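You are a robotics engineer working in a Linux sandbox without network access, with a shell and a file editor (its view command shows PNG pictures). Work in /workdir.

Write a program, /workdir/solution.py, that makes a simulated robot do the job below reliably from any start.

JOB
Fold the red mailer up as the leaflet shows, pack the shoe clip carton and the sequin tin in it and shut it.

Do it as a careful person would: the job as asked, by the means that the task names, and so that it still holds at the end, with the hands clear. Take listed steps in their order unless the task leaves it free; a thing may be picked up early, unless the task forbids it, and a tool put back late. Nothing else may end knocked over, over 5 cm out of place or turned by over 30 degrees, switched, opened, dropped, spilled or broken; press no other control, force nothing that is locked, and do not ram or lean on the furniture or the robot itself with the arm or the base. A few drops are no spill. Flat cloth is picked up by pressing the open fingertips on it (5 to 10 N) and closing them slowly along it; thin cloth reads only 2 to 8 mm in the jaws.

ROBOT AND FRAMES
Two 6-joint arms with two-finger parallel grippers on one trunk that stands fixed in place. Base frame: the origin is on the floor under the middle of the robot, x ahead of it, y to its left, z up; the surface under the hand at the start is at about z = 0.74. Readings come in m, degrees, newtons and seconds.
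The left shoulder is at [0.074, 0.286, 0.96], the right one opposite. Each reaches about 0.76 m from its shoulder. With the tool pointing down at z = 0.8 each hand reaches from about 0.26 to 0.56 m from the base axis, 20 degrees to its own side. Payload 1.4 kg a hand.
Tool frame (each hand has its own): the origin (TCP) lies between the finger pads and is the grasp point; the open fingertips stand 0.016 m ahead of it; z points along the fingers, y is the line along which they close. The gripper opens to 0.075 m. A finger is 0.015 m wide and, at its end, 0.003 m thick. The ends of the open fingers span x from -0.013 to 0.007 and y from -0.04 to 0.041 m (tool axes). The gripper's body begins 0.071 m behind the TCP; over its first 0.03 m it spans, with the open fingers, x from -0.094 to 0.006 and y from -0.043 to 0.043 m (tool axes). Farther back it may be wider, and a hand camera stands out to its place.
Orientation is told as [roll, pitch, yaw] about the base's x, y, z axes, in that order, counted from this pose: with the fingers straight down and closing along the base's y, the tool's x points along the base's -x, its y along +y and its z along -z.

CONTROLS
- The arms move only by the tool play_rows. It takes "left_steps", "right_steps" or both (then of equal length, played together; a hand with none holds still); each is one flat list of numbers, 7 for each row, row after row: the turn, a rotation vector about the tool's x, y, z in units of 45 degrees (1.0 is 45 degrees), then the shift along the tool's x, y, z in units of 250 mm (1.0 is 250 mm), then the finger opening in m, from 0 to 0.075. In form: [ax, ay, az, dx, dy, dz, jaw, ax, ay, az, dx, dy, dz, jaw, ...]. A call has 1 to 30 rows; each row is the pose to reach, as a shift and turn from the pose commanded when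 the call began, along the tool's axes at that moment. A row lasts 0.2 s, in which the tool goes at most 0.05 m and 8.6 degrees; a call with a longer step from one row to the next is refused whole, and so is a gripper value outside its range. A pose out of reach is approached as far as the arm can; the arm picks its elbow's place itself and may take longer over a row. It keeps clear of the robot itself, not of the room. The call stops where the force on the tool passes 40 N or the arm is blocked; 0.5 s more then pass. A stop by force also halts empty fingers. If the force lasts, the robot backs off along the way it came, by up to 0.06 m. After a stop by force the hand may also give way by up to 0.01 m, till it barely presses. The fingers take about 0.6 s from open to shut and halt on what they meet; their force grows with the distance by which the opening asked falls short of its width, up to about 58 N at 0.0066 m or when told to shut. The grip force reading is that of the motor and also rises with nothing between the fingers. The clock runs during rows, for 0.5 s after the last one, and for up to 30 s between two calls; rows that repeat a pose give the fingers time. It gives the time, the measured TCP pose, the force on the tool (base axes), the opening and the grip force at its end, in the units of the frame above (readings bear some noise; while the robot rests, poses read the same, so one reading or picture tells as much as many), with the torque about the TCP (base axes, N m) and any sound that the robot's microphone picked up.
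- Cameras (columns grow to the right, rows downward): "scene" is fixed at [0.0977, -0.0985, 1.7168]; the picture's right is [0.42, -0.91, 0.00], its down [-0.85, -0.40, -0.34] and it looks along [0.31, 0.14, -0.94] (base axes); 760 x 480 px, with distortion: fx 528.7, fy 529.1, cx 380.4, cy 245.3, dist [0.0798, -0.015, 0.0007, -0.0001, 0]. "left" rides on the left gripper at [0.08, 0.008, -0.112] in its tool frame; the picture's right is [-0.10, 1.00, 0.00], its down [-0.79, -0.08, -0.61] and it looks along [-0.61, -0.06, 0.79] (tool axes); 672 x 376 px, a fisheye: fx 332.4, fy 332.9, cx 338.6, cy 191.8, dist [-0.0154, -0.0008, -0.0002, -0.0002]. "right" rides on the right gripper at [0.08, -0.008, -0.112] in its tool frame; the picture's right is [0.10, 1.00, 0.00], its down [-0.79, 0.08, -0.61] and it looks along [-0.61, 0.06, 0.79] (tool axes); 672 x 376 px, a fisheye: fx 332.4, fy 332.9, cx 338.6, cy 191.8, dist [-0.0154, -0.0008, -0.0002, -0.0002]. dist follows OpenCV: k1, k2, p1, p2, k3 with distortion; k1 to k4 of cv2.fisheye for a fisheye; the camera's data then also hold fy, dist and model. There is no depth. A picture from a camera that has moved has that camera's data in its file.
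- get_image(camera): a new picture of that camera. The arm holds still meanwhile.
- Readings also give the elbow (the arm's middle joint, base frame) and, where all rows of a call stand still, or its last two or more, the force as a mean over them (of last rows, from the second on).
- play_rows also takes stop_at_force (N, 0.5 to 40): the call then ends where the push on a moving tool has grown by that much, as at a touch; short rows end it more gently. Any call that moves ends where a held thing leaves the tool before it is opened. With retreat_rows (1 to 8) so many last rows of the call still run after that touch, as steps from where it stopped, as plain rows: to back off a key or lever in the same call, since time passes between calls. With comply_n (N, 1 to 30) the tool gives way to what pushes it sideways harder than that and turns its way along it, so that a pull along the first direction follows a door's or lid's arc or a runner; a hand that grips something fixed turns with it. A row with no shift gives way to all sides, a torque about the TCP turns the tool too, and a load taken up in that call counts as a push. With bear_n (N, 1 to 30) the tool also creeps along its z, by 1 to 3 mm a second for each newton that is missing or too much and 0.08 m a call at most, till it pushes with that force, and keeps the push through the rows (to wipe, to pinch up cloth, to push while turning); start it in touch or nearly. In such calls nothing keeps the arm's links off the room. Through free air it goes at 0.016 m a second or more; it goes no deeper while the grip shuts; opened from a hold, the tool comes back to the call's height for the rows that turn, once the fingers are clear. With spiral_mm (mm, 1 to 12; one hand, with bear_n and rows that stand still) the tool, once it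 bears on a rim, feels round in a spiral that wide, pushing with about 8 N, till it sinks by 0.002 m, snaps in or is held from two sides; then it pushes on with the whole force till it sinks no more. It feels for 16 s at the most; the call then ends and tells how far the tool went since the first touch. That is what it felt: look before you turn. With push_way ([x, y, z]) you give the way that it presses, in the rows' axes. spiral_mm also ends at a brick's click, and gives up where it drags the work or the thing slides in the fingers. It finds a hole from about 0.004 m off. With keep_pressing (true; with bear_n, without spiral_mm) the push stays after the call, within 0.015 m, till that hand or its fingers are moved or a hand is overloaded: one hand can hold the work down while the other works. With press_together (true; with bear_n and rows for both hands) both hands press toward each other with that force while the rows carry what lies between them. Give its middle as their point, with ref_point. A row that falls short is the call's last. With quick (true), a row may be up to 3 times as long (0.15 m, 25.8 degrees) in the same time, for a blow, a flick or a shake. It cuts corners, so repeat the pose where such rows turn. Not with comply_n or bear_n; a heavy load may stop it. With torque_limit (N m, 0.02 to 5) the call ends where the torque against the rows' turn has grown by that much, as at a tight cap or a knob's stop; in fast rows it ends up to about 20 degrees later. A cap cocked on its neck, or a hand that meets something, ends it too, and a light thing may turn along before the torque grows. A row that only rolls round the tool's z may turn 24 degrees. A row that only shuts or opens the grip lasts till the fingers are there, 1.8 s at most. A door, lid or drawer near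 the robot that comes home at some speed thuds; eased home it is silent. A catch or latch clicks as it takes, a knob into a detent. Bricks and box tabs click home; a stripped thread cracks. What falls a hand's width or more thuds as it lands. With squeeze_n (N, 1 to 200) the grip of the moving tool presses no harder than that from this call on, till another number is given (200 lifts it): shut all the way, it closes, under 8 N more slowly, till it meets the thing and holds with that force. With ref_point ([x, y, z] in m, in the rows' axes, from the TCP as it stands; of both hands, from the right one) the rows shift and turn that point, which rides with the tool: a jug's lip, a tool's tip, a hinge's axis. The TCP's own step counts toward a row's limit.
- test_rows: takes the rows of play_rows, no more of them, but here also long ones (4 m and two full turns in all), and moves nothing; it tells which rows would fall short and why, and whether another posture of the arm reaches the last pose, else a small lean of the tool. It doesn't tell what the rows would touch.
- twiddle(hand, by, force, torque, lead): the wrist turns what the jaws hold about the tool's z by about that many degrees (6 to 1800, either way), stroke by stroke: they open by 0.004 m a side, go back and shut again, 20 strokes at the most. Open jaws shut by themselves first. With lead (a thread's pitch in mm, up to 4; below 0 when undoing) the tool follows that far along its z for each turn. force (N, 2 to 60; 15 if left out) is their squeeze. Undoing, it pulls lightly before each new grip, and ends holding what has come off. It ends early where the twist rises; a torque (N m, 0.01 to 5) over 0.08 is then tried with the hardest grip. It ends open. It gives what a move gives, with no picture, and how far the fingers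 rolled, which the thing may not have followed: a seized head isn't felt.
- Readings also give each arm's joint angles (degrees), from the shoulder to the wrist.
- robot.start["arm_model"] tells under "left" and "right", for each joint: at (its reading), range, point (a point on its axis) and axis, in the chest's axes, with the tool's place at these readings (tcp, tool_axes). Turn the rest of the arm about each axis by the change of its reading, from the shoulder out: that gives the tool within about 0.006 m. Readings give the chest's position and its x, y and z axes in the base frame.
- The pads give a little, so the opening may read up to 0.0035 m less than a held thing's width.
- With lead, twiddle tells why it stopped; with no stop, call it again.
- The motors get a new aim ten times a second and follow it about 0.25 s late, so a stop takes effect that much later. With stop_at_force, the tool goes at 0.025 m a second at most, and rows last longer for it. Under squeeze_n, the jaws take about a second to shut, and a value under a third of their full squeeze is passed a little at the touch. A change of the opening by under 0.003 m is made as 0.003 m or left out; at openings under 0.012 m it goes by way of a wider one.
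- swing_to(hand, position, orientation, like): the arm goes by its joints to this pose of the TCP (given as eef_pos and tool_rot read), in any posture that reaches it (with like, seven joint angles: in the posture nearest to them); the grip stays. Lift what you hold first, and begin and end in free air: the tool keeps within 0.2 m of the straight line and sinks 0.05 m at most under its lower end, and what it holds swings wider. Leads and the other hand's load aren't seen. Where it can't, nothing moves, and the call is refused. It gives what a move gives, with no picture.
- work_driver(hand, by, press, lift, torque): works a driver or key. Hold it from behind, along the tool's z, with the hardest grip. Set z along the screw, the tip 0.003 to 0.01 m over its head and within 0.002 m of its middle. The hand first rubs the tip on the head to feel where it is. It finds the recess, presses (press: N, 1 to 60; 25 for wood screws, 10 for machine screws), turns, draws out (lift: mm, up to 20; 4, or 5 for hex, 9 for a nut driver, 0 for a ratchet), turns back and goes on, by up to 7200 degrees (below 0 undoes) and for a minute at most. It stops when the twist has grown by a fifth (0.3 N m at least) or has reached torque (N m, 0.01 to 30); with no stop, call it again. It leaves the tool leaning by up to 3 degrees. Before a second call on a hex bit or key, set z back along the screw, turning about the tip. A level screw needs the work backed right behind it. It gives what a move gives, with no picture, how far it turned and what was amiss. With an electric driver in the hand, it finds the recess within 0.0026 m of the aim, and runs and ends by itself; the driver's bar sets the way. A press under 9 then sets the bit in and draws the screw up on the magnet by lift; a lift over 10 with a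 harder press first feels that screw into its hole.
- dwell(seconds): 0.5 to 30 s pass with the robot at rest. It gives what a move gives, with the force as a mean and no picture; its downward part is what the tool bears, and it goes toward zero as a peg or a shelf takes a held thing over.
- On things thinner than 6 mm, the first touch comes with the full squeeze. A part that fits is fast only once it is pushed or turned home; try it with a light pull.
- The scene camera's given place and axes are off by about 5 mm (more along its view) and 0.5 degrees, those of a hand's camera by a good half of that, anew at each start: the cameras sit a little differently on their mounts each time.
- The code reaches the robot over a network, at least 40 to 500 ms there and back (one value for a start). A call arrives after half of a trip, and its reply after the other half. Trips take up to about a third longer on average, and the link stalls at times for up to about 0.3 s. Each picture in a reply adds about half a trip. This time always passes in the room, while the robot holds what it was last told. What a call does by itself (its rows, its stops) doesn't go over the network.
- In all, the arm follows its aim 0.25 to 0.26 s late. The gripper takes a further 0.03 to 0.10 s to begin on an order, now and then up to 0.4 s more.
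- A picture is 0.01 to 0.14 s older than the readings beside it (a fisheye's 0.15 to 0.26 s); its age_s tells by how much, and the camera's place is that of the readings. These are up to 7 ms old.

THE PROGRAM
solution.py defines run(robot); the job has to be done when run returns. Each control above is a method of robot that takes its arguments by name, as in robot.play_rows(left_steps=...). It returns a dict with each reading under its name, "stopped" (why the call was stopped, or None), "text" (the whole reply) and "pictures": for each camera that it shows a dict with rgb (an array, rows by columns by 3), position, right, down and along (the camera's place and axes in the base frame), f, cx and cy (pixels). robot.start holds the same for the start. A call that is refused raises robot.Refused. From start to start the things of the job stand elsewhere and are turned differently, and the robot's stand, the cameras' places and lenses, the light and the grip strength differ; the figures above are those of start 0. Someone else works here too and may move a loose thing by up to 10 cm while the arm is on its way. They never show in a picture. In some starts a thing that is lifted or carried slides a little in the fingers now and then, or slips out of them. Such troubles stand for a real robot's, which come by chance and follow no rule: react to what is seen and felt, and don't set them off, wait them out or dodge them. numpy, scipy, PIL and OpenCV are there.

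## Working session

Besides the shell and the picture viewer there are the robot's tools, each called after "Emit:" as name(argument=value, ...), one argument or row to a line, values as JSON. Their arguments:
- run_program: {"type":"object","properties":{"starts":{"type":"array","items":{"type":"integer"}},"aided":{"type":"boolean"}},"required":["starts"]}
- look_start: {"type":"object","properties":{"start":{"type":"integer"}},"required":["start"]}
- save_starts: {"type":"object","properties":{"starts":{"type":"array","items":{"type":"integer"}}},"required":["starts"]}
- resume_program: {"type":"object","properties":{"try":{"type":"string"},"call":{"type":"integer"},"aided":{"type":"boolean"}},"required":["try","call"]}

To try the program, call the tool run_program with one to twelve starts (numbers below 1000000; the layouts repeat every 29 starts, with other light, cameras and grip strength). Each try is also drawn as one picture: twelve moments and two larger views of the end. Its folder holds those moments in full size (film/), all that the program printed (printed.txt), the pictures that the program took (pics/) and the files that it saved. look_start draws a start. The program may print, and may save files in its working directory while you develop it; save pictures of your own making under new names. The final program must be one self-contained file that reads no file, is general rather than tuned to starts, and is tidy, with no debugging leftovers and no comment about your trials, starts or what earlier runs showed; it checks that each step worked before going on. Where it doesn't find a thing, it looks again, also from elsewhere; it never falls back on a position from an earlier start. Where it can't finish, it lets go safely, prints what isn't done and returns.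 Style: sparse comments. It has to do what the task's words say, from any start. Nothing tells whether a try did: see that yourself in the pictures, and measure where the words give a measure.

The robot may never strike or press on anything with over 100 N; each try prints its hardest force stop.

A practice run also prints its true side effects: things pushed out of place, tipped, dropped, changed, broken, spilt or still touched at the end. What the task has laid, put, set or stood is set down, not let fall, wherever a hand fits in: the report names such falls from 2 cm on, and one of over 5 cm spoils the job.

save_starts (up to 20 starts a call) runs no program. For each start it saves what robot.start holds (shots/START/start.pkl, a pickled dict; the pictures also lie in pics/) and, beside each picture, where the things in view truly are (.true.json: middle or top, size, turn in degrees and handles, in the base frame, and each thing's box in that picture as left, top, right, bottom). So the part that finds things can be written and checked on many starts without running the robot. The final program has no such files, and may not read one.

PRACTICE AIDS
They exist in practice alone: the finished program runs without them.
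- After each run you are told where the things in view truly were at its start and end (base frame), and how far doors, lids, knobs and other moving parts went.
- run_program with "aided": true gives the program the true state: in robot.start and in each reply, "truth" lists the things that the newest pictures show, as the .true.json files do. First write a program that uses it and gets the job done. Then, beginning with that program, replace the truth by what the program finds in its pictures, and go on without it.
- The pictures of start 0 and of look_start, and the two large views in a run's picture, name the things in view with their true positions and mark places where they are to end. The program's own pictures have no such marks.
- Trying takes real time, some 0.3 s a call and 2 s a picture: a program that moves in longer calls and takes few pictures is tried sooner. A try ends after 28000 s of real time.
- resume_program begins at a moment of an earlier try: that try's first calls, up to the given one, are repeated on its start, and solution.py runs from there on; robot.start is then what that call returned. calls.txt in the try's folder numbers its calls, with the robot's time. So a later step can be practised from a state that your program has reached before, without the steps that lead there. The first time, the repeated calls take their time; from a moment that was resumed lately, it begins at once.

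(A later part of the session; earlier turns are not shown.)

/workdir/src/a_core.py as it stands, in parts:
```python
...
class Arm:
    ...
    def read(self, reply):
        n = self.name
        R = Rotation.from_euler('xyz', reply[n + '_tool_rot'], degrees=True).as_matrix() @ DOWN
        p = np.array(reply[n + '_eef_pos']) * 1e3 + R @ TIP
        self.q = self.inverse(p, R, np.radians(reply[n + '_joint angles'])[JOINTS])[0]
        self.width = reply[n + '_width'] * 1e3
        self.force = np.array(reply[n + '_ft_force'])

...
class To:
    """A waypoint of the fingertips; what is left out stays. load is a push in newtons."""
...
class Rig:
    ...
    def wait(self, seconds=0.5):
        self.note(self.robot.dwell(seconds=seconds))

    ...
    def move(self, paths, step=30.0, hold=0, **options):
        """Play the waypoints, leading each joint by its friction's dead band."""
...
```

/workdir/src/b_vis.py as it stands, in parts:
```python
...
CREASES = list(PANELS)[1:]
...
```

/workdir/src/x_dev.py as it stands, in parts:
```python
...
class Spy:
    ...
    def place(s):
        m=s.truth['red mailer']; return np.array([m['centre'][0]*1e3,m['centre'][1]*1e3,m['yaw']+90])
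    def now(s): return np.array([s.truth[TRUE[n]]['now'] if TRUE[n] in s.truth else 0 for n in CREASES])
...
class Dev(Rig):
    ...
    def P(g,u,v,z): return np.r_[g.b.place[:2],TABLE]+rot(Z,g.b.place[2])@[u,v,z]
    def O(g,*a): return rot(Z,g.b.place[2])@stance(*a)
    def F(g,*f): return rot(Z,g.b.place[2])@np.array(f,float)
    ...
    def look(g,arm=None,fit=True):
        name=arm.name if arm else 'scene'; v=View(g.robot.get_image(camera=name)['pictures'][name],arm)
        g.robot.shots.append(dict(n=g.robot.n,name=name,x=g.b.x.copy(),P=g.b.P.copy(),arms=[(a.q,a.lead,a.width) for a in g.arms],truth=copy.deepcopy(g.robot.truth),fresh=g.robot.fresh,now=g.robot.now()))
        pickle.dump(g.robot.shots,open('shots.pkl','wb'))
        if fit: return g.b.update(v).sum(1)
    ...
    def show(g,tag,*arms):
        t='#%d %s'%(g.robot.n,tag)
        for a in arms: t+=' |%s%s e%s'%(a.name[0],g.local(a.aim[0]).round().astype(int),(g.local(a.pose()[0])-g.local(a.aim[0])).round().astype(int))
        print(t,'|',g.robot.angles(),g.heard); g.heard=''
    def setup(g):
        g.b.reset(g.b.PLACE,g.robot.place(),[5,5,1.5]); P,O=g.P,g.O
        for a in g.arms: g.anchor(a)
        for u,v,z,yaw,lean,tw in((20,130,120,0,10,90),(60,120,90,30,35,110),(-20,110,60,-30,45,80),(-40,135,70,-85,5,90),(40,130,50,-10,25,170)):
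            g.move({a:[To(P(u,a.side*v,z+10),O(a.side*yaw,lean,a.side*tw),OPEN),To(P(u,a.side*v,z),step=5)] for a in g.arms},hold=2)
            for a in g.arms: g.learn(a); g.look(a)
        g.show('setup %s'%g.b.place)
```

Emit:
run_program(
  starts=[9],
  aided=true,
)

```text
start 9: the program ran to its end; ended at 121 s after 48 calls; force stops 0; side effects: mailer is still touched; picture: runs/014_start9/film.png
truly, at the start (base frame, m): red mailer middle [0.381, 0.036, 0.741], turned -85.0 degrees; shoe clip carton middle [0.395, -0.337, 0.748], turned -159.0 degrees; red mailer inside top [0.385, 0.037, 0.743], turned -85.0 degrees; sequin tin middle [0.462, 0.338, 0.748], turned -87.0 degrees; red mailer right front ear middle [0.311, -0.078, 0.741], turned to -0.0 degrees (shut 90.0, open 0.0); red mailer right outer wall middle [0.391, -0.081, 0.741], turned to -0.0 degrees (shut 90.0, open 0.0); red mailer right wall top middle [0.394, -0.114, 0.741], turned to -0.0 degrees (shut 90.0, open 0.0); red mailer front wall middle [0.301, 0.029, 0.741], turned to 0.0 degrees (shut 90.0, open 0.0); red mailer right inner wall middle [0.397, -0.146, 0.741], turned to -0.0 degrees (shut 90.0, open 0.0); red mailer right back ear middle [0.47, -0.064, 0.741], turned to 0.0 degrees (shut 90.0, open 0.0); red mailer left front ear middle [0.293, 0.137, 0.741], turned to -0.0 degrees (shut 90.0, open 0.0); red mailer left outer wall middle [0.371, 0.154, 0.741], turned to -0.0 degrees (shut 90.0, open 0.0); red mailer left wall top middle [0.368, 0.187, 0.741], turned to -0.0 degrees (shut 90.0, open 0.0); red mailer left inner wall middle [0.365, 0.219, 0.741], turned to -0.0 degrees (shut 90.0, open 0.0); red mailer back wall middle [0.462,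 0.043, 0.741], turned to -0.0 degrees (shut 90.0, open 0.0); red mailer left back ear middle [0.451, 0.15, 0.741], turned to 0.0 degrees (shut 90.0, open 0.0)
truly, at the end (base frame, m): red mailer middle [0.382, 0.036, 0.741], turned -85.0 degrees; shoe clip carton middle [0.395, -0.337, 0.748], turned -159.0 degrees; red mailer inside top [0.386, 0.036, 0.743], turned -85.0 degrees; sequin tin middle [0.462, 0.338, 0.748], turned -87.0 degrees; red mailer back wall middle [0.463, 0.044, 0.741], turned to 0.0 degrees (shut 90.0, open 0.0); red mailer left outer wall middle [0.371, 0.154, 0.741], turned to 0.0 degrees (shut 90.0, open 0.0); red mailer left back ear middle [0.451, 0.15, 0.742], turned to 0.0 degrees (shut 90.0, open 0.0); red mailer front wall middle [0.301, 0.029, 0.742], turned to 0.3 degrees (shut 90.0, open 0.0); red mailer left wall top middle [0.368, 0.186, 0.742], turned to -0.0 degrees (shut 90.0, open 0.0); red mailer left front ear middle [0.293, 0.136, 0.742], turned to 0.0 degrees (shut 90.0, open 0.0); red mailer right front ear middle [0.312, -0.078, 0.742], turned to -0.0 degrees (shut 90.0, open 0.0); red mailer left inner wall middle [0.365, 0.218, 0.742], turned to -0.0 degrees (shut 90.0, open 0.0); red mailer lid middle [0.542, 0.051, 0.742], turned to -0.0 degrees (shut 90.0, open 0.0); red mailer left lid wing middle [0.533, 0.149, 0.741], turned to 0.0 degrees (shut 90.0, open 0.0); red mailer right outer wall middle [0.393, -0.081, 0.742], turned to 0.0 degrees (shut 90.0, open 0.0); red mailer right back ear middle [0.471, -0.064, 0.742], turned to 0.0 degrees (shut 90.0, open 0.0)
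truly, parts that move: red mailer right front ear turns from 90 (shut) to 0 (open) degrees: -0 at the start, -0 to -0 on the way, -0 at the end; red mailer right outer wall turns from 90 (shut) to 0 (open) degrees: -0 at the start, -0 to 0.1 on the way, 0 at the end; red mailer right wall top turns from 90 (shut) to 0 (open) degrees: -0 at the start, -0 to -0 on the way, -0 at the end; red mailer front wall turns from 90 (shut) to 0 (open) degrees: 0 at the start, 0 to 4.2 on the way, 0.3 at the end; red mailer right inner wall turns from 90 (shut) to 0 (open) degrees: -0 at the start, -0 to -0 on the way, -0 at the end; red mailer right back ear turns from 90 (shut) to 0 (open) degrees: 0 at the start, 0 to 0 on the way, 0 at the end; red mailer left front ear turns from 90 (shut) to 0 (open) degrees: -0 at the start, -0 to -0 on the way, 0 at the end; red mailer left outer wall turns from 90 (shut) to 0 (open) degrees: -0 at the start, -0 to -0 on the way, 0 at the end
#17 setup [381.3  32.7   5.1] |  box(381 36 5) 
#19 down |l[20 25  3] e[-4  2 -3] |r[-122  -24    0] e[1 1 1] |  box(381 36 5) 
#20 in |r[-112  -24    0] e[2 3 1] |  box(381 36 5) 
#21 up5 |r[-112  -24    5] e[ 2  2 -4] |  box(381 36 5) 
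#22 up10 |r[-112  -24   10] e[ 2  2 -6] | fr=4 box(381 36 5) 
#23 up20 |r[-109  -24   20] e[26  8  5] |  box(382 36 5) 
#24 up30 |r[-104  -24   29] e[17  4  0] |  box(382 36 5) 
#25 up45 |r[-93 -24  39] e[ 5  0 -2] |  box(382 36 5) 
#26 up60 |r[-80 -24  45] e[-2 -1 -2] |  box(382 36 5) 
#27 up75 |r[-67 -24  48] e[-3 -1 -3] |  box(382 36 5) 
#28 to75 |l[20 25  3] e[-4  2 -3] |r[-66 -24  46] e[-1 -1 -1] |  box(382 36 5) 
#29 rest |r[-96 -24  24] e[-1 -4 -4] |  box(382 36 5) 
#30 later |  box(382 36 5) 
#33 to100 |l[20 25  3] e[-4  1 -3] |r[-46 -24  47] e[-2 -1 -3] |  box(382 36 5) 
#34 rest |r[-82 -24  39] e[-2 -2 -3] |  box(382 36 5) 
#35 to115 |l[20 25  3] e[-4  1 -3] |r[-34 -24  44] e[-1 -4 -2] |  box(382 36 5) 
#36 rest |r[-70 -24  45] e[-2 -2 -4] |  box(382 36 5) 
#39 to130 |l[20 25  3] e[-4  1 -3] |r[-23 -24  37] e[-1 -3 -1] |  box(382 36 5) 
#40 rest |r[-58 -24  48] e[-1  0 -3] |  box(382 36 5) 
#41 later |  box(382 36 5) 
#42 to145 |l[20 25  3] e[-5  1 -3] |r[-15 -24  28] e[-4 -6  0] |  box(382 36 5) 
#43 rest |r[-58 -24  48] e[ 0 -1 -3] |  box(382 36 5) 
#44 to160 |l[20 25  3] e[-5  1 -3] |r[ -9 -24  16] e[-2 -3 -1] |  box(382 36 5) 
#45 rest |r[-58 -24  48] e[-1  0 -3] |  box(382 36 5) 
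#48 later |  box(382 36 5)
```

```bash
cd /workdir; cat > w/e11.py <<'E'
def run(robot):
    g=Dev(robot); g.setup(); L,R=g.arms; P,O=g.P,g.O
    V=-24; now=lambda:g.robot.now()[0]
    hold=[To(P(20,25,40),O(0,45,90),0),To(P(20,25,10),step=6),To(P(20,25,3),step=4),To(load=-18*Z)]
    if g.b.place[0]<400:
        def W(th,w,ui=-42,z=3,F=14,**k):
            t=np.radians(th); return To(P(ui-w/2*np.cos(t),V,z+w/2*np.sin(t)),O(90,th,0),w,-F*Z,**k)
        g.move({R:[W(-3,75,z=40,F=0),W(-3,75,z=20,F=0,step=5)]},hold=1); g.look(R)
        g.move({R:[W(-3,75,F=0,step=4),W(-3,75)]},hold=1); g.show('down',R)
        g.move({R:[W(-3,69),W(-3,64)]},hold=1); g.show('close %.1f'%R.width,R); g.look(R,0)
        for th,w in((5,63),(12,62),(20,61),(30,60)):
            g.move({R:[W(th,w)]},10,hold=1); g.show('roll%d %.1f J4 %.0f'%(th,R.width,np.degrees(R.q[3])),R)
        g.look(R,0)
        g.move({R:[To(jaw=75),To(load=0*Z),To(P(-85,V,60),O(90,10,180))]},10); g.show('free',R)
        g.move({L:hold},hold=1)
    else:
        def W(t,lean,**k):
            t=np.radians(t); Rt=O(90,lean,180); e=np.array([-51.5-58.5*np.cos(t),V,58.5*np.sin(t)])
            return To(P(*e)+Rt[:,1]*37.5*np.sign(Rt[2,1])+k.pop('d',0*Z),Rt,75,**k)
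        g.move({L:hold,R:[W(0,12,d=g.F(-8,0,40)),W(0,12,d=g.F(-8,0,10),step=6),W(0,12,d=g.F(-8,0,0),step=4),To(load=-3*Z)]},hold=1); g.look(R); g.show('down',L,R)
        g.move({R:[W(0,12),To(load=g.F(5,0,-3)),To(load=g.F(10,0,-3))]},4,hold=1); g.show('in',R)
        for t,f,z in((0,10,2),(4,10,3),(8,10,4),(14,10,5),(22,8,5),(32,6,4)):
            g.move({R:[W(t,12,load=g.F(f,0,z))]},4,hold=1); g.show('up%d'%t,R)
        g.move({R:[W(15,12,load=0*Z,d=g.F(-10,0,0)),To(P(-100,V,60))]},10); g.show('free',R)
    if now()<5: return
    def arc(t,r=48,d=3,f=0):
        t=np.radians(t); return To(P(-51.5-r*np.cos(t)-d*np.sin(t),V,max(1,1.4+r*np.sin(t)-d*np.cos(t))),O(90,max(0,35-np.degrees(t)/2.5),180),0,g.F(f*np.sin(t),0,f*np.cos(t)))
    g.move({R:[To(P(-130,V,40),O(90,35,180),0),To(P(-125,V,2),step=8),To(P(-104,V,2),step=6)]},hold=1); g.show('under',R); g.look(R,0)
    last=5
    for t in(45,75,100,115,130,145,160):
        g.move({R:[arc(a,f=4) for a in np.linspace(last,t,6)[1:]]},8,hold=1); g.show('to%d'%t,L,R)
        last=max(min(t-45,85),10)
        g.move({R:[arc(a) for a in np.linspace(t,last,5)[1:]]},10,hold=1); g.show('rest',R)
        if t in(75,130): g.wait(8); g.show('later')
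        if t in(75,115): g.look(R,0); g.look(None,0)
    g.move({R:[To(P(-110,V,90))]}); g.look(R,0); g.wait(20); g.show('later')
E
./mk w/e11.py
```

```text
(no output)
```

Emit:
run_program(
  starts=[9,27],
  aided=true,
)

```text
start 9: the program ran to its end; ended at 45 s after 29 calls; force stops 0; side effects: none; picture: runs/015_start9/film.png
truly, at the start (base frame, m): red mailer middle [0.381, 0.036, 0.741], turned -85.0 degrees; shoe clip carton middle [0.395, -0.337, 0.748], turned -159.0 degrees; red mailer inside top [0.385, 0.037, 0.743], turned -85.0 degrees; sequin tin middle [0.462, 0.338, 0.748], turned -87.0 degrees; red mailer right front ear middle [0.311, -0.078, 0.741], turned to -0.0 degrees (shut 90.0, open 0.0); red mailer right outer wall middle [0.391, -0.081, 0.741], turned to -0.0 degrees (shut 90.0, open 0.0); red mailer right wall top middle [0.394, -0.114, 0.741], turned to -0.0 degrees (shut 90.0, open 0.0); red mailer front wall middle [0.301, 0.029, 0.741], turned to 0.0 degrees (shut 90.0, open 0.0); red mailer right inner wall middle [0.397, -0.146, 0.741], turned to -0.0 degrees (shut 90.0, open 0.0); red mailer right back ear middle [0.47, -0.064, 0.741], turned to 0.0 degrees (shut 90.0, open 0.0); red mailer left front ear middle [0.293, 0.137, 0.741], turned to -0.0 degrees (shut 90.0, open 0.0); red mailer left outer wall middle [0.371, 0.154, 0.741], turned to -0.0 degrees (shut 90.0, open 0.0); red mailer left wall top middle [0.368, 0.187, 0.741], turned to -0.0 degrees (shut 90.0, open 0.0); red mailer left inner wall middle [0.365, 0.219, 0.741], turned to -0.0 degrees (shut 90.0, open 0.0); red mailer back wall middle [0.462, 0.043, 0.741], turned to -0.0 degrees (shut 90.0, open 0.0); red mailer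 left back ear middle [0.451, 0.15, 0.741], turned to 0.0 degrees (shut 90.0, open 0.0)
truly, at the end (base frame, m): red mailer middle [0.38, 0.036, 0.742], turned -85.0 degrees; shoe clip carton middle [0.395, -0.337, 0.748], turned -159.0 degrees; red mailer inside top [0.384, 0.036, 0.743], turned -85.0 degrees; sequin tin middle [0.462, 0.338, 0.748], turned -87.0 degrees; red mailer front wall middle [0.299, 0.029, 0.742], turned to 0.1 degrees (shut 90.0, open 0.0); red mailer left wall top middle [0.367, 0.186, 0.742], turned to -0.0 degrees (shut 90.0, open 0.0); red mailer left outer wall middle [0.37, 0.154, 0.742], turned to -0.0 degrees (shut 90.0, open 0.0); red mailer left back ear middle [0.45, 0.15, 0.742], turned to 0.0 degrees (shut 90.0, open 0.0); red mailer left inner wall middle [0.364, 0.218, 0.742], turned to -0.0 degrees (shut 90.0, open 0.0); red mailer right front ear middle [0.309, -0.078, 0.742], turned to 0.0 degrees (shut 90.0, open 0.0); red mailer right outer wall middle [0.39, -0.081, 0.742], turned to 0.0 degrees (shut 90.0, open 0.0); red mailer left front ear middle [0.291, 0.136, 0.742], turned to 0.0 degrees (shut 90.0, open 0.0); red mailer right wall top middle [0.392, -0.114, 0.742], turned to -0.0 degrees (shut 90.0, open 0.0); red mailer left lid wing middle [0.531, 0.148, 0.742], turned to 0.0 degrees (shut 90.0, open 0.0); red mailer back wall middle [0.46, 0.043, 0.742], turned to -0.0 degrees (shut 90.0, open 0.0); red mailer right inner wall middle [0.395, -0.146, 0.742], turned to -0.0 degrees (shut 90.0, open 0.0)
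truly, parts that move: red mailer right front ear turns from 90 (shut) to 0 (open) degrees: -0 at the start, -0 to -0 on the way, 0 at the end; red mailer right outer wall turns from 90 (shut) to 0 (open) degrees: -0 at the start, -0 to -0 on the way, 0 at the end; red mailer right wall top turns from 90 (shut) to 0 (open) degrees: -0 at the start, -0 to -0 on the way, -0 at the end; red mailer front wall turns from 90 (shut) to 0 (open) degrees: 0 at the start, 0 to 0.1 on the way, 0.1 at the end; red mailer right inner wall turns from 90 (shut) to 0 (open) degrees: -0 at the start, -0 to -0 on the way, -0 at the end; red mailer right back ear turns from 90 (shut) to 0 (open) degrees: 0 at the start, 0 to 0 on the way, 0 at the end; red mailer left front ear turns from 90 (shut) to 0 (open) degrees: -0 at the start, -0 to -0 on the way, 0 at the end; red mailer left outer wall turns from 90 (shut) to 0 (open) degrees: -0 at the start, -0 to -0 on the way, -0 at the end
#17 setup [381.1  32.6   5.3] |  box(381 36 5) 
#20 down |r[-81 -23   0] e[ 0 -1 -1] |  box(381 36 5) right hand out of reach, approached as far as the arm can: row 6 (row 6: the arm would meet the other arm; short by 0.012 m and 1.0 degrees)
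#21 close 69.4 |r[-84 -22  -1] e[ 1 -1 -1] |  box(380 36 5) right hand out of reach, approached as far as the arm can: row 1 (row 1: the arm would meet the other arm; short by 0.025 m and 2.0 degrees)
#23 roll5 64.8 J4 46 |r[-83 -23  -1] e[ 0 -1 -1] |  box(379 36 5) right hand out of reach, approached as far as the arm can: row 1 (row 1: the arm would meet the other arm; short by 0.007 m and 2.0 degrees)
#24 roll12 62.6 J4 46 |r[-82 -23  -1] e[ 0 -1 -1] |  box(379 36 5) right hand out of reach, approached as far as the arm can: row 1 (row 1: the arm would meet the other arm; short by 0.007 m and 2.0 degrees)
#25 roll20 62.6 J4 46 |r[-82 -23  -1] e[ 0 -1 -1] |  box(379 36 5) right hand out of reach, approached as far as the arm can: row 1 (row 1: the arm would meet the other arm; short by 0.007 m and 2.0 degrees)
#26 roll30 62.6 J4 46 |r[-83 -24  -3] e[1 0 1] |  box(379 36 5) right hand out of reach, approached as far as the arm can: row 1 (row 1: the arm would meet the other arm; short by 0.007 m and 2.0 degrees)
#28 free |r[-76 -25  -2] e[0 1 1] |  box(380 36 5) right hand out of reach, approached as far as the arm can: row 1 (row 1: the arm would meet the other arm; short by 0.013 m and 2.0 degrees)

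start 27: the program ran to its end; ended at 42 s after 27 calls; force stops 0; side effects: mailer is still touched; picture: runs/015_start27/film.png
truly, at the start (base frame, m): red mailer middle [0.446, -0.019, 0.741], turned -91.0 degrees; shoe clip carton middle [0.442, -0.406, 0.748], turned -102.0 degrees; red mailer inside top [0.45, -0.02, 0.743], turned -91.0 degrees; sequin tin middle [0.474, 0.296, 0.748], turned -107.0 degrees; red mailer right front ear middle [0.365, -0.126, 0.741], turned to -0.0 degrees (shut 90.0, open 0.0); red mailer right wall top middle [0.444, -0.17, 0.741], turned to -0.0 degrees (shut 90.0, open 0.0); red mailer right inner wall middle [0.444, -0.202, 0.741], turned to -0.0 degrees (shut 90.0, open 0.0); red mailer right outer wall middle [0.445, -0.137, 0.741], turned to -0.0 degrees (shut 90.0, open 0.0); red mailer front wall middle [0.365, -0.018, 0.741], turned to 0.0 degrees (shut 90.0, open 0.0); red mailer right back ear middle [0.524, -0.128, 0.741], turned to 0.0 degrees (shut 90.0, open 0.0); red mailer back wall middle [0.527, -0.02, 0.741], turned to -0.0 degrees (shut 90.0, open 0.0); red mailer right lid wing middle [0.605, -0.12, 0.741], turned to 0.0 degrees (shut 90.0, open 0.0); red mailer left front ear middle [0.368, 0.089, 0.741], turned to -0.0 degrees (shut 90.0, open 0.0); red mailer left outer wall middle [0.447, 0.099, 0.741], turned to -0.0 degrees (shut 90.0, open 0.0); red mailer lid middle [0.606, -0.021, 0.741], turned to -0.0 degrees (shut 90.0, open 0.0); red mailer left back ear middle [0.527, 0.087, 0.741], turned to 0.0 degrees (shut 90.0, open 0.0)
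truly, at the end (base frame, m): red mailer middle [0.454, -0.02, 0.741], turned -88.0 degrees; shoe clip carton middle [0.442, -0.406, 0.748], turned -102.0 degrees; red mailer inside top [0.458, -0.02, 0.743], turned -88.0 degrees; sequin tin middle [0.474, 0.296, 0.748], turned -107.0 degrees; red mailer back wall middle [0.535, -0.017, 0.742], turned to 0.2 degrees (shut 90.0, open 0.0); red mailer front wall middle [0.373, -0.023, 0.742], turned to 0.0 degrees (shut 90.0, open 0.0); red mailer left outer wall middle [0.45, 0.098, 0.742], turned to 0.8 degrees (shut 90.0, open 0.0); red mailer left back ear middle [0.53, 0.09, 0.742], turned to 0.0 degrees (shut 90.0, open 0.0); red mailer right front ear middle [0.378, -0.13, 0.742], turned to 0.3 degrees (shut 90.0, open 0.0); red mailer left wall top middle [0.449, 0.131, 0.742], turned to -0.0 degrees (shut 90.0, open 0.0); red mailer left front ear middle [0.371, 0.085, 0.742], turned to 0.0 degrees (shut 90.0, open 0.0); red mailer lid middle [0.614, -0.014, 0.742], turned to -0.2 degrees (shut 90.0, open 0.0); red mailer left inner wall middle [0.448, 0.163, 0.743], turned to -0.0 degrees (shut 90.0, open 0.0); red mailer left lid wing middle [0.611, 0.084, 0.742], turned to 0.0 degrees (shut 90.0, open 0.0); red mailer right back ear middle [0.537, -0.125, 0.742], turned to 0.3 degrees (shut 90.0, open 0.0); red mailer right outer wall middle [0.458, -0.138, 0.742], turned to 0.3 degrees (shut 90.0, open 0.0)
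truly, parts that move: red mailer right front ear turns from 90 (shut) to 0 (open) degrees: -0 at the start, -0 to 0.3 on the way, 0.3 at the end; red mailer right wall top turns from 90 (shut) to 0 (open) degrees: -0 at the start, -0.1 to -0 on the way, -0.1 at the end; red mailer right inner wall turns from 90 (shut) to 0 (open) degrees: -0 at the start, -0 to -0 on the way, -0 at the end; red mailer right outer wall turns from 90 (shut) to 0 (open) degrees: -0 at the start, -0 to 0.3 on the way, 0.3 at the end; red mailer front wall turns from 90 (shut) to 0 (open) degrees: 0 at the start, 0 to 11.2 on the way, 0 at the end; red mailer right back ear turns from 90 (shut) to 0 (open) degrees: 0 at the start, 0 to 0.3 on the way, 0.3 at the end; red mailer back wall turns from 90 (shut) to 0 (open) degrees: -0 at the start, -0 to 0.2 on the way, 0.2 at the end; red mailer right lid wing turns from 90 (shut) to 0 (open) degrees: 0 at the start, 0 to 0 on the way, 0 at the end
#17 setup [445.7 -18.6  -0.9] |  box(446 -19 -1) 
#19 down |l[20 25  3] e[ 0 -1 -4] |r[-81 -24   8] e[2 0 2] |  box(446 -20 -1) 
#20 in |r[-73 -24   8] e[ 4 -3  2] |  box(447 -20 -1) 
#21 up0 |r[-73 -24   8] e[ 9 -5  4] |  box(451 -20 1) 
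#22 up4 |r[-73 -24  12] e[10 -5  2] | fr=2 box(452 -20 1) 
#23 up8 |r[-73 -24  16] e[10 -6  2] | fr=5 box(452 -20 1) 
#24 up14 |r[-72 -24  22] e[11 -7  2] | fr=11 box(453 -20 2) 
#25 up22 |r[-69 -24  30] e[55 16 37] |  box(454 -20 2) 
#26 up32 |r[-64 -24  39] e[46 12 28] |  box(454 -20 2) 
#27 free |r[-100  -24   60] e[ 3 -5  0] |  box(454 -20 2)
```

```bash
cd /workdir; python - <<'E'
s=open('w/e11.py').read()
s=s.replace("if g.b.place[0]<400:","g.move({L:[To(P(0,280,150),O(0,20,90))]},45)\n    if 1:")
s=s.replace("((5,63),(12,62),(20,61),(30,60))","((5,63),(12,62),(20,61),(30,60),(38,59))").replace("g.move({L:hold},hold=1)\n    else","g.move({R:[To(P(-130,V,60),O(90,30,180))]}); g.move({L:hold},hold=1)\n    else")
open('w/e11.py','w').write(s)
E
./mk w/e11.py
```

```text
(no output)
```

Emit:
run_program(
  starts=[9],
  aided=true,
)

```text
start 9: the program ran to its end; ended at 58 s after 32 calls; force stops 0; side effects: mailer is still touched; picture: runs/016_start9/film.png
truly, at the start (base frame, m): red mailer middle [0.381, 0.036, 0.741], turned -85.0 degrees; shoe clip carton middle [0.395, -0.337, 0.748], turned -159.0 degrees; red mailer inside top [0.385, 0.037, 0.743], turned -85.0 degrees; sequin tin middle [0.462, 0.338, 0.748], turned -87.0 degrees; red mailer right front ear middle [0.311, -0.078, 0.741], turned to -0.0 degrees (shut 90.0, open 0.0); red mailer right outer wall middle [0.391, -0.081, 0.741], turned to -0.0 degrees (shut 90.0, open 0.0); red mailer right wall top middle [0.394, -0.114, 0.741], turned to -0.0 degrees (shut 90.0, open 0.0); red mailer front wall middle [0.301, 0.029, 0.741], turned to 0.0 degrees (shut 90.0, open 0.0); red mailer right inner wall middle [0.397, -0.146, 0.741], turned to -0.0 degrees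 (shut 90.0, open 0.0); red mailer right back ear middle [0.47, -0.064, 0.741], turned to 0.0 degrees (shut 90.0, open 0.0); red mailer left front ear middle [0.293, 0.137, 0.741], turned to -0.0 degrees (shut 90.0, open 0.0); red mailer left outer wall middle [0.371, 0.154, 0.741], turned to -0.0 degrees (shut 90.0, open 0.0); red mailer left wall top middle [0.368, 0.187, 0.741], turned to -0.0 degrees (shut 90.0, open 0.0); red mailer left inner wall middle [0.365, 0.219, 0.741], turned to -0.0 degrees (shut 90.0, open 0.0); red mailer back wall middle [0.462, 0.043, 0.741], turned to -0.0 degrees (shut 90.0, open 0.0); red mailer left back ear middle [0.451, 0.15, 0.741], turned to 0.0 degrees (shut 90.0, open 0.0)
truly, at the end (base frame, m): red mailer middle [0.379, 0.034, 0.741], turned -85.0 degrees; shoe clip carton middle [0.395, -0.337, 0.748], turned -159.0 degrees; red mailer inside top [0.383, 0.035, 0.743], turned -85.0 degrees; sequin tin middle [0.462, 0.338, 0.748], turned -87.0 degrees; red mailer back wall middle [0.459, 0.042, 0.741], turned to 0.0 degrees (shut 90.0, open 0.0); red mailer left outer wall middle [0.368, 0.152, 0.742], turned to 0.0 degrees (shut 90.0, open 0.0); red mailer left back ear middle [0.448, 0.148, 0.741], turned to 0.0 degrees (shut 90.0, open 0.0); red mailer front wall middle [0.298, 0.027, 0.742], turned to 0.4 degrees (shut 90.0, open 0.0); red mailer left wall top middle [0.365, 0.185, 0.742], turned to -0.0 degrees (shut 90.0, open 0.0); red mailer left front ear middle [0.29, 0.134, 0.742], turned to -0.0 degrees (shut 90.0, open 0.0); red mailer right front ear middle [0.309, -0.08, 0.742], turned to 0.0 degrees (shut 90.0, open 0.0); red mailer left inner wall middle [0.362, 0.217, 0.742], turned to -0.0 degrees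 (shut 90.0, open 0.0); red mailer lid middle [0.538, 0.049, 0.742], turned to -0.0 degrees (shut 90.0, open 0.0); red mailer left lid wing middle [0.53, 0.147, 0.742], turned to 0.0 degrees (shut 90.0, open 0.0); red mailer right back ear middle [0.467, -0.066, 0.742], turned to 0.0 degrees (shut 90.0, open 0.0); red mailer right outer wall middle [0.389, -0.083, 0.742], turned to 0.0 degrees (shut 90.0, open 0.0)
truly, parts that move: red mailer right front ear turns from 90 (shut) to 0 (open) degrees: -0 at the start, -0 to -0 on the way, 0 at the end; red mailer right outer wall turns from 90 (shut) to 0 (open) degrees: -0 at the start, -0 to -0 on the way, 0 at the end; red mailer right wall top turns from 90 (shut) to 0 (open) degrees: -0 at the start, -0 to -0 on the way, -0 at the end; red mailer front wall turns from 90 (shut) to 0 (open) degrees: 0 at the start, 0 to 0.6 on the way, 0.4 at the end; red mailer right inner wall turns from 90 (shut) to 0 (open) degrees: -0 at the start, -0 to -0 on the way, -0 at the end; red mailer right back ear turns from 90 (shut) to 0 (open) degrees: 0 at the start, 0 to 0 on the way, 0 at the end; red mailer left front ear turns from 90 (shut) to 0 (open) degrees: -0 at the start, -0 to -0 on the way, -0 at the end; red mailer left outer wall turns from 90 (shut) to 0 (open) degrees: -0 at the start, -0 to 0.1 on the way, 0 at the end
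#17 setup [381.1  32.6   5.2] |  box(381 36 5) 
#21 down |r[-79 -24   1] e[-4  1 -2] |  box(381 36 5) 
#22 close 64.2 |r[-74 -24   1] e[-8  2 -3] |  box(378 36 5) 
#24 roll5 63.5 J4 58 |r[-73 -24   6] e[-8  2 -3] |  box(378 36 5) 
#25 roll12 63.2 J4 68 |r[-72 -24   9] e[-8  3 -2] |  box(378 36 5) 
#26 roll20 59.5 J4 81 |r[-71 -24  13] e[-6  4 -2] |  box(378 36 5) 
#27 roll30 59.5 J4 84 |r[-68 -24  18] e[-7  2 -6] |  box(378 36 5) 
#28 roll38 59.5 J4 84 |r[-65 -24  21] e[-9  2 -7] |  box(378 36 5) 
#30 free |r[-85 -24  60] e[-2  0 -2] |  box(379 35 5)
```

```bash
cd /workdir; cat > w/e12.py <<'E'
def run(robot):
    g=Dev(robot); g.setup(); L,R=g.arms; P,O=g.P,g.O
    U=-74; now=lambda:g.robot.now()[CREASES.index('right front ear')]
    hold=[To(P(U,10,40),O(0,45,90),0),To(P(U,10,10),step=6),To(P(U,10,3),step=4),To(load=-15*Z)]
    def arc(t,r=38,d=3,f=0,F=0):
        t=np.radians(t); return To(P(U,-85-r*np.cos(t)-d*np.sin(t),max(0,1.4+r*np.sin(t)-d*np.cos(t))),O(0,0,0),0,g.F(0,f*np.sin(t)+F,f*np.cos(t)))
    g.move({L:hold,R:[To(P(U,-142,40),O(0,0,0),0),To(P(U,-142,10),step=6),To(P(U,-142,0),step=4),To(load=-2*Z)]},hold=1); g.look(R); g.show('down',L,R)
    g.move({R:[To(P(U,-135,0)),To(load=g.F(0,3,-2)),To(load=g.F(0,6,-2))]},4,hold=1); g.show('in',R)
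    for t,f,F in((6,1,6),(14,2,5),(25,2,4),(40,2,1)):
        g.move({R:[arc(t,50,1.4,f,F)]},3); g.show('up%d'%t,R)
    if now()<5: return
    last=40
    for t in(45,75,100,115,130,145,160):
        g.move({R:[arc(a,f=2) for a in np.linspace(last,t,6)[1:]]},8,hold=1); g.show('to%d'%t,R)
        last=max(min(t-50,85),5)
        g.move({R:[arc(a) for a in np.linspace(t,last,5)[1:]]},10,hold=1); g.show('rest',R)
        if t in(75,130): g.wait(8); g.show('later')
    g.move({R:[To(P(U,-150,70))]}); g.look(R,0); g.wait(20); g.show('later')
E
./mk w/e12.py
```

```text
(no output)
```

Emit:
run_program(
  starts=[9],
  aided=true,
)

```text
start 9: the program ran to its end; ended at 120 s after 43 calls; force stops 0; side effects: mailer front is still touched; picture: runs/017_start9/film.png
truly, at the start (base frame, m): red mailer middle [0.381, 0.036, 0.741], turned -85.0 degrees; shoe clip carton middle [0.395, -0.337, 0.748], turned -159.0 degrees; red mailer inside top [0.385, 0.037, 0.743], turned -85.0 degrees; sequin tin middle [0.462, 0.338, 0.748], turned -87.0 degrees; red mailer right front ear middle [0.311, -0.078, 0.741], turned to -0.0 degrees (shut 90.0, open 0.0); red mailer right outer wall middle [0.391, -0.081, 0.741], turned to -0.0 degrees (shut 90.0, open 0.0); red mailer right wall top middle [0.394, -0.114, 0.741], turned to -0.0 degrees (shut 90.0, open 0.0); red mailer front wall middle [0.301, 0.029, 0.741], turned to 0.0 degrees (shut 90.0, open 0.0); red mailer right inner wall middle [0.397, -0.146, 0.741], turned to -0.0 degrees (shut 90.0, open 0.0); red mailer right back ear middle [0.47, -0.064, 0.741], turned to 0.0 degrees (shut 90.0, open 0.0); red mailer left front ear middle [0.293, 0.137, 0.741], turned to -0.0 degrees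 (shut 90.0, open 0.0); red mailer left outer wall middle [0.371, 0.154, 0.741], turned to -0.0 degrees (shut 90.0, open 0.0); red mailer left wall top middle [0.368, 0.187, 0.741], turned to -0.0 degrees (shut 90.0, open 0.0); red mailer left inner wall middle [0.365, 0.219, 0.741], turned to -0.0 degrees (shut 90.0, open 0.0); red mailer back wall middle [0.462, 0.043, 0.741], turned to -0.0 degrees (shut 90.0, open 0.0); red mailer left back ear middle [0.451, 0.15, 0.741], turned to 0.0 degrees (shut 90.0, open 0.0)
truly, at the end (base frame, m): red mailer middle [0.381, 0.035, 0.742], turned -85.0 degrees; shoe clip carton middle [0.395, -0.337, 0.748], turned -159.0 degrees; red mailer inside top [0.385, 0.035, 0.743], turned -85.0 degrees; sequin tin middle [0.462, 0.338, 0.748], turned -87.0 degrees; red mailer front wall middle [0.301, 0.028, 0.741], turned to 0.0 degrees (shut 90.0, open 0.0); red mailer left front ear middle [0.292, 0.135, 0.741], turned to 0.0 degrees (shut 90.0, open 0.0); red mailer right front ear middle [0.312, -0.079, 0.744], turned to 5.3 degrees (shut 90.0, open 0.0); red mailer right wall top middle [0.395, -0.115, 0.742], turned to -0.0 degrees (shut 90.0, open 0.0); red mailer right inner wall middle [0.398, -0.147, 0.742], turned to -0.0 degrees (shut 90.0, open 0.0); red mailer right outer wall middle [0.392, -0.083, 0.742], turned to 0.0 degrees (shut 90.0, open 0.0); red mailer left outer wall middle [0.371, 0.152, 0.742], turned to 0.0 degrees (shut 90.0, open 0.0); red mailer left wall top middle [0.368, 0.185, 0.742], turned to -0.0 degrees (shut 90.0, open 0.0); red mailer back wall middle [0.462, 0.042, 0.742], turned to -0.0 degrees (shut 90.0, open 0.0); red mailer left inner wall middle [0.365, 0.217, 0.742], turned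 to -0.0 degrees (shut 90.0, open 0.0); red mailer left back ear middle [0.451, 0.149, 0.742], turned to -0.0 degrees (shut 90.0, open 0.0); red mailer right back ear middle [0.47, -0.065, 0.742], turned to -0.0 degrees (shut 90.0, open 0.0)
truly, parts that move: red mailer right front ear turns from 90 (shut) to 0 (open) degrees: -0 at the start, -0 to 16.3 on the way, 5.3 at the end; red mailer right outer wall turns from 90 (shut) to 0 (open) degrees: -0 at the start, -0 to -0 on the way, 0 at the end; red mailer right wall top turns from 90 (shut) to 0 (open) degrees: -0 at the start, -0 to -0 on the way, -0 at the end; red mailer front wall turns from 90 (shut) to 0 (open) degrees: 0 at the start, 0 to 0 on the way, 0 at the end; red mailer right inner wall turns from 90 (shut) to 0 (open) degrees: -0 at the start, -0 to -0 on the way, -0 at the end; red mailer right back ear turns from 90 (shut) to 0 (open) degrees: 0 at the start, 0 to 0 on the way, -0 at the end; red mailer left front ear turns from 90 (shut) to 0 (open) degrees: -0 at the start, -0 to -0 on the way, 0 at the end; red mailer left outer wall turns from 90 (shut) to 0 (open) degrees: -0 at the start, -0 to -0 on the way, 0 at the end
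#17 setup [381.2  32.6   5.2] |  box(381 36 5) 
#19 down |l[-79  11   1] e[-1 -1  0] |r[ -74 -142    0] e[1 1 1] |  box(381 35 5) left hand out of reach, approached as far as the arm can: row 19 (row 19: the arm would meet the robot's body; short by 0.007 m and 2.0 degrees)
#20 in |r[ -74 -135    0] e[0 2 1] |  box(381 35 5) 
#21 up6 |r[ -74 -135    5] e[-1  2  0] | rfe=7 box(381 35 5) 
#22 up14 |r[ -74 -134   12] e[-1  2  1] | rfe=16 box(381 35 5) 
#23 up25 |r[ -74 -131   21] e[-1 11  3] | rfe=6 box(381 35 5) 
#24 up40 |r[ -74 -124   32] e[-1 15  2] | rfe=6 box(381 35 5) 
#25 to45 |r[ -74 -114   26] e[-3  9  1] | rfe=6 box(381 35 5) 
#26 rest |r[ -74 -123    2] e[-2  5  2] |  box(381 35 5) 
#27 to75 |r[-74 -98  37] e[3 7 1] | rfe=5 box(381 35 5) 
#28 rest |r[ -74 -121   15] e[ 0 -1 -1] | rfe=5 box(381 35 5) 
#29 later | rfe=5 box(381 35 5) 
#30 to100 |r[-74 -81  39] e[ 0 10 -1] | rfe=5 box(381 35 5) 
#31 rest |r[ -74 -112   29] e[-3  3 -2] | rfe=5 box(381 35 5) 
#32 to115 |r[-74 -72  37] e[ 3  7 -2] | rfe=5 box(381 35 5) 
#33 rest |r[ -74 -104   35] e[ 0 -1 -3] | rfe=5 box(381 35 5) 
#34 to130 |r[-74 -63  32] e[-2  8 -2] | rfe=5 box(381 35 5) 
#35 rest |r[-74 -95  38] e[-3  2 -3] | rfe=5 box(381 35 5) 
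#36 later | rfe=5 box(381 35 5) 
#37 to145 |r[-74 -56  26] e[ 1  5 -3] | rfe=5 box(381 35 5) 
#38 rest |r[-74 -91  39] e[-1 -1 -2] | rfe=5 box(381 35 5) 
#39 to160 |r[-74 -50  17] e[-3  5 -5] | rfe=5 box(381 35 5) 
#40 rest |r[-74 -91  39] e[-2  2 -3] | rfe=5 box(381 35 5) 
#43 later | rfe=5 box(381 35 5)
```

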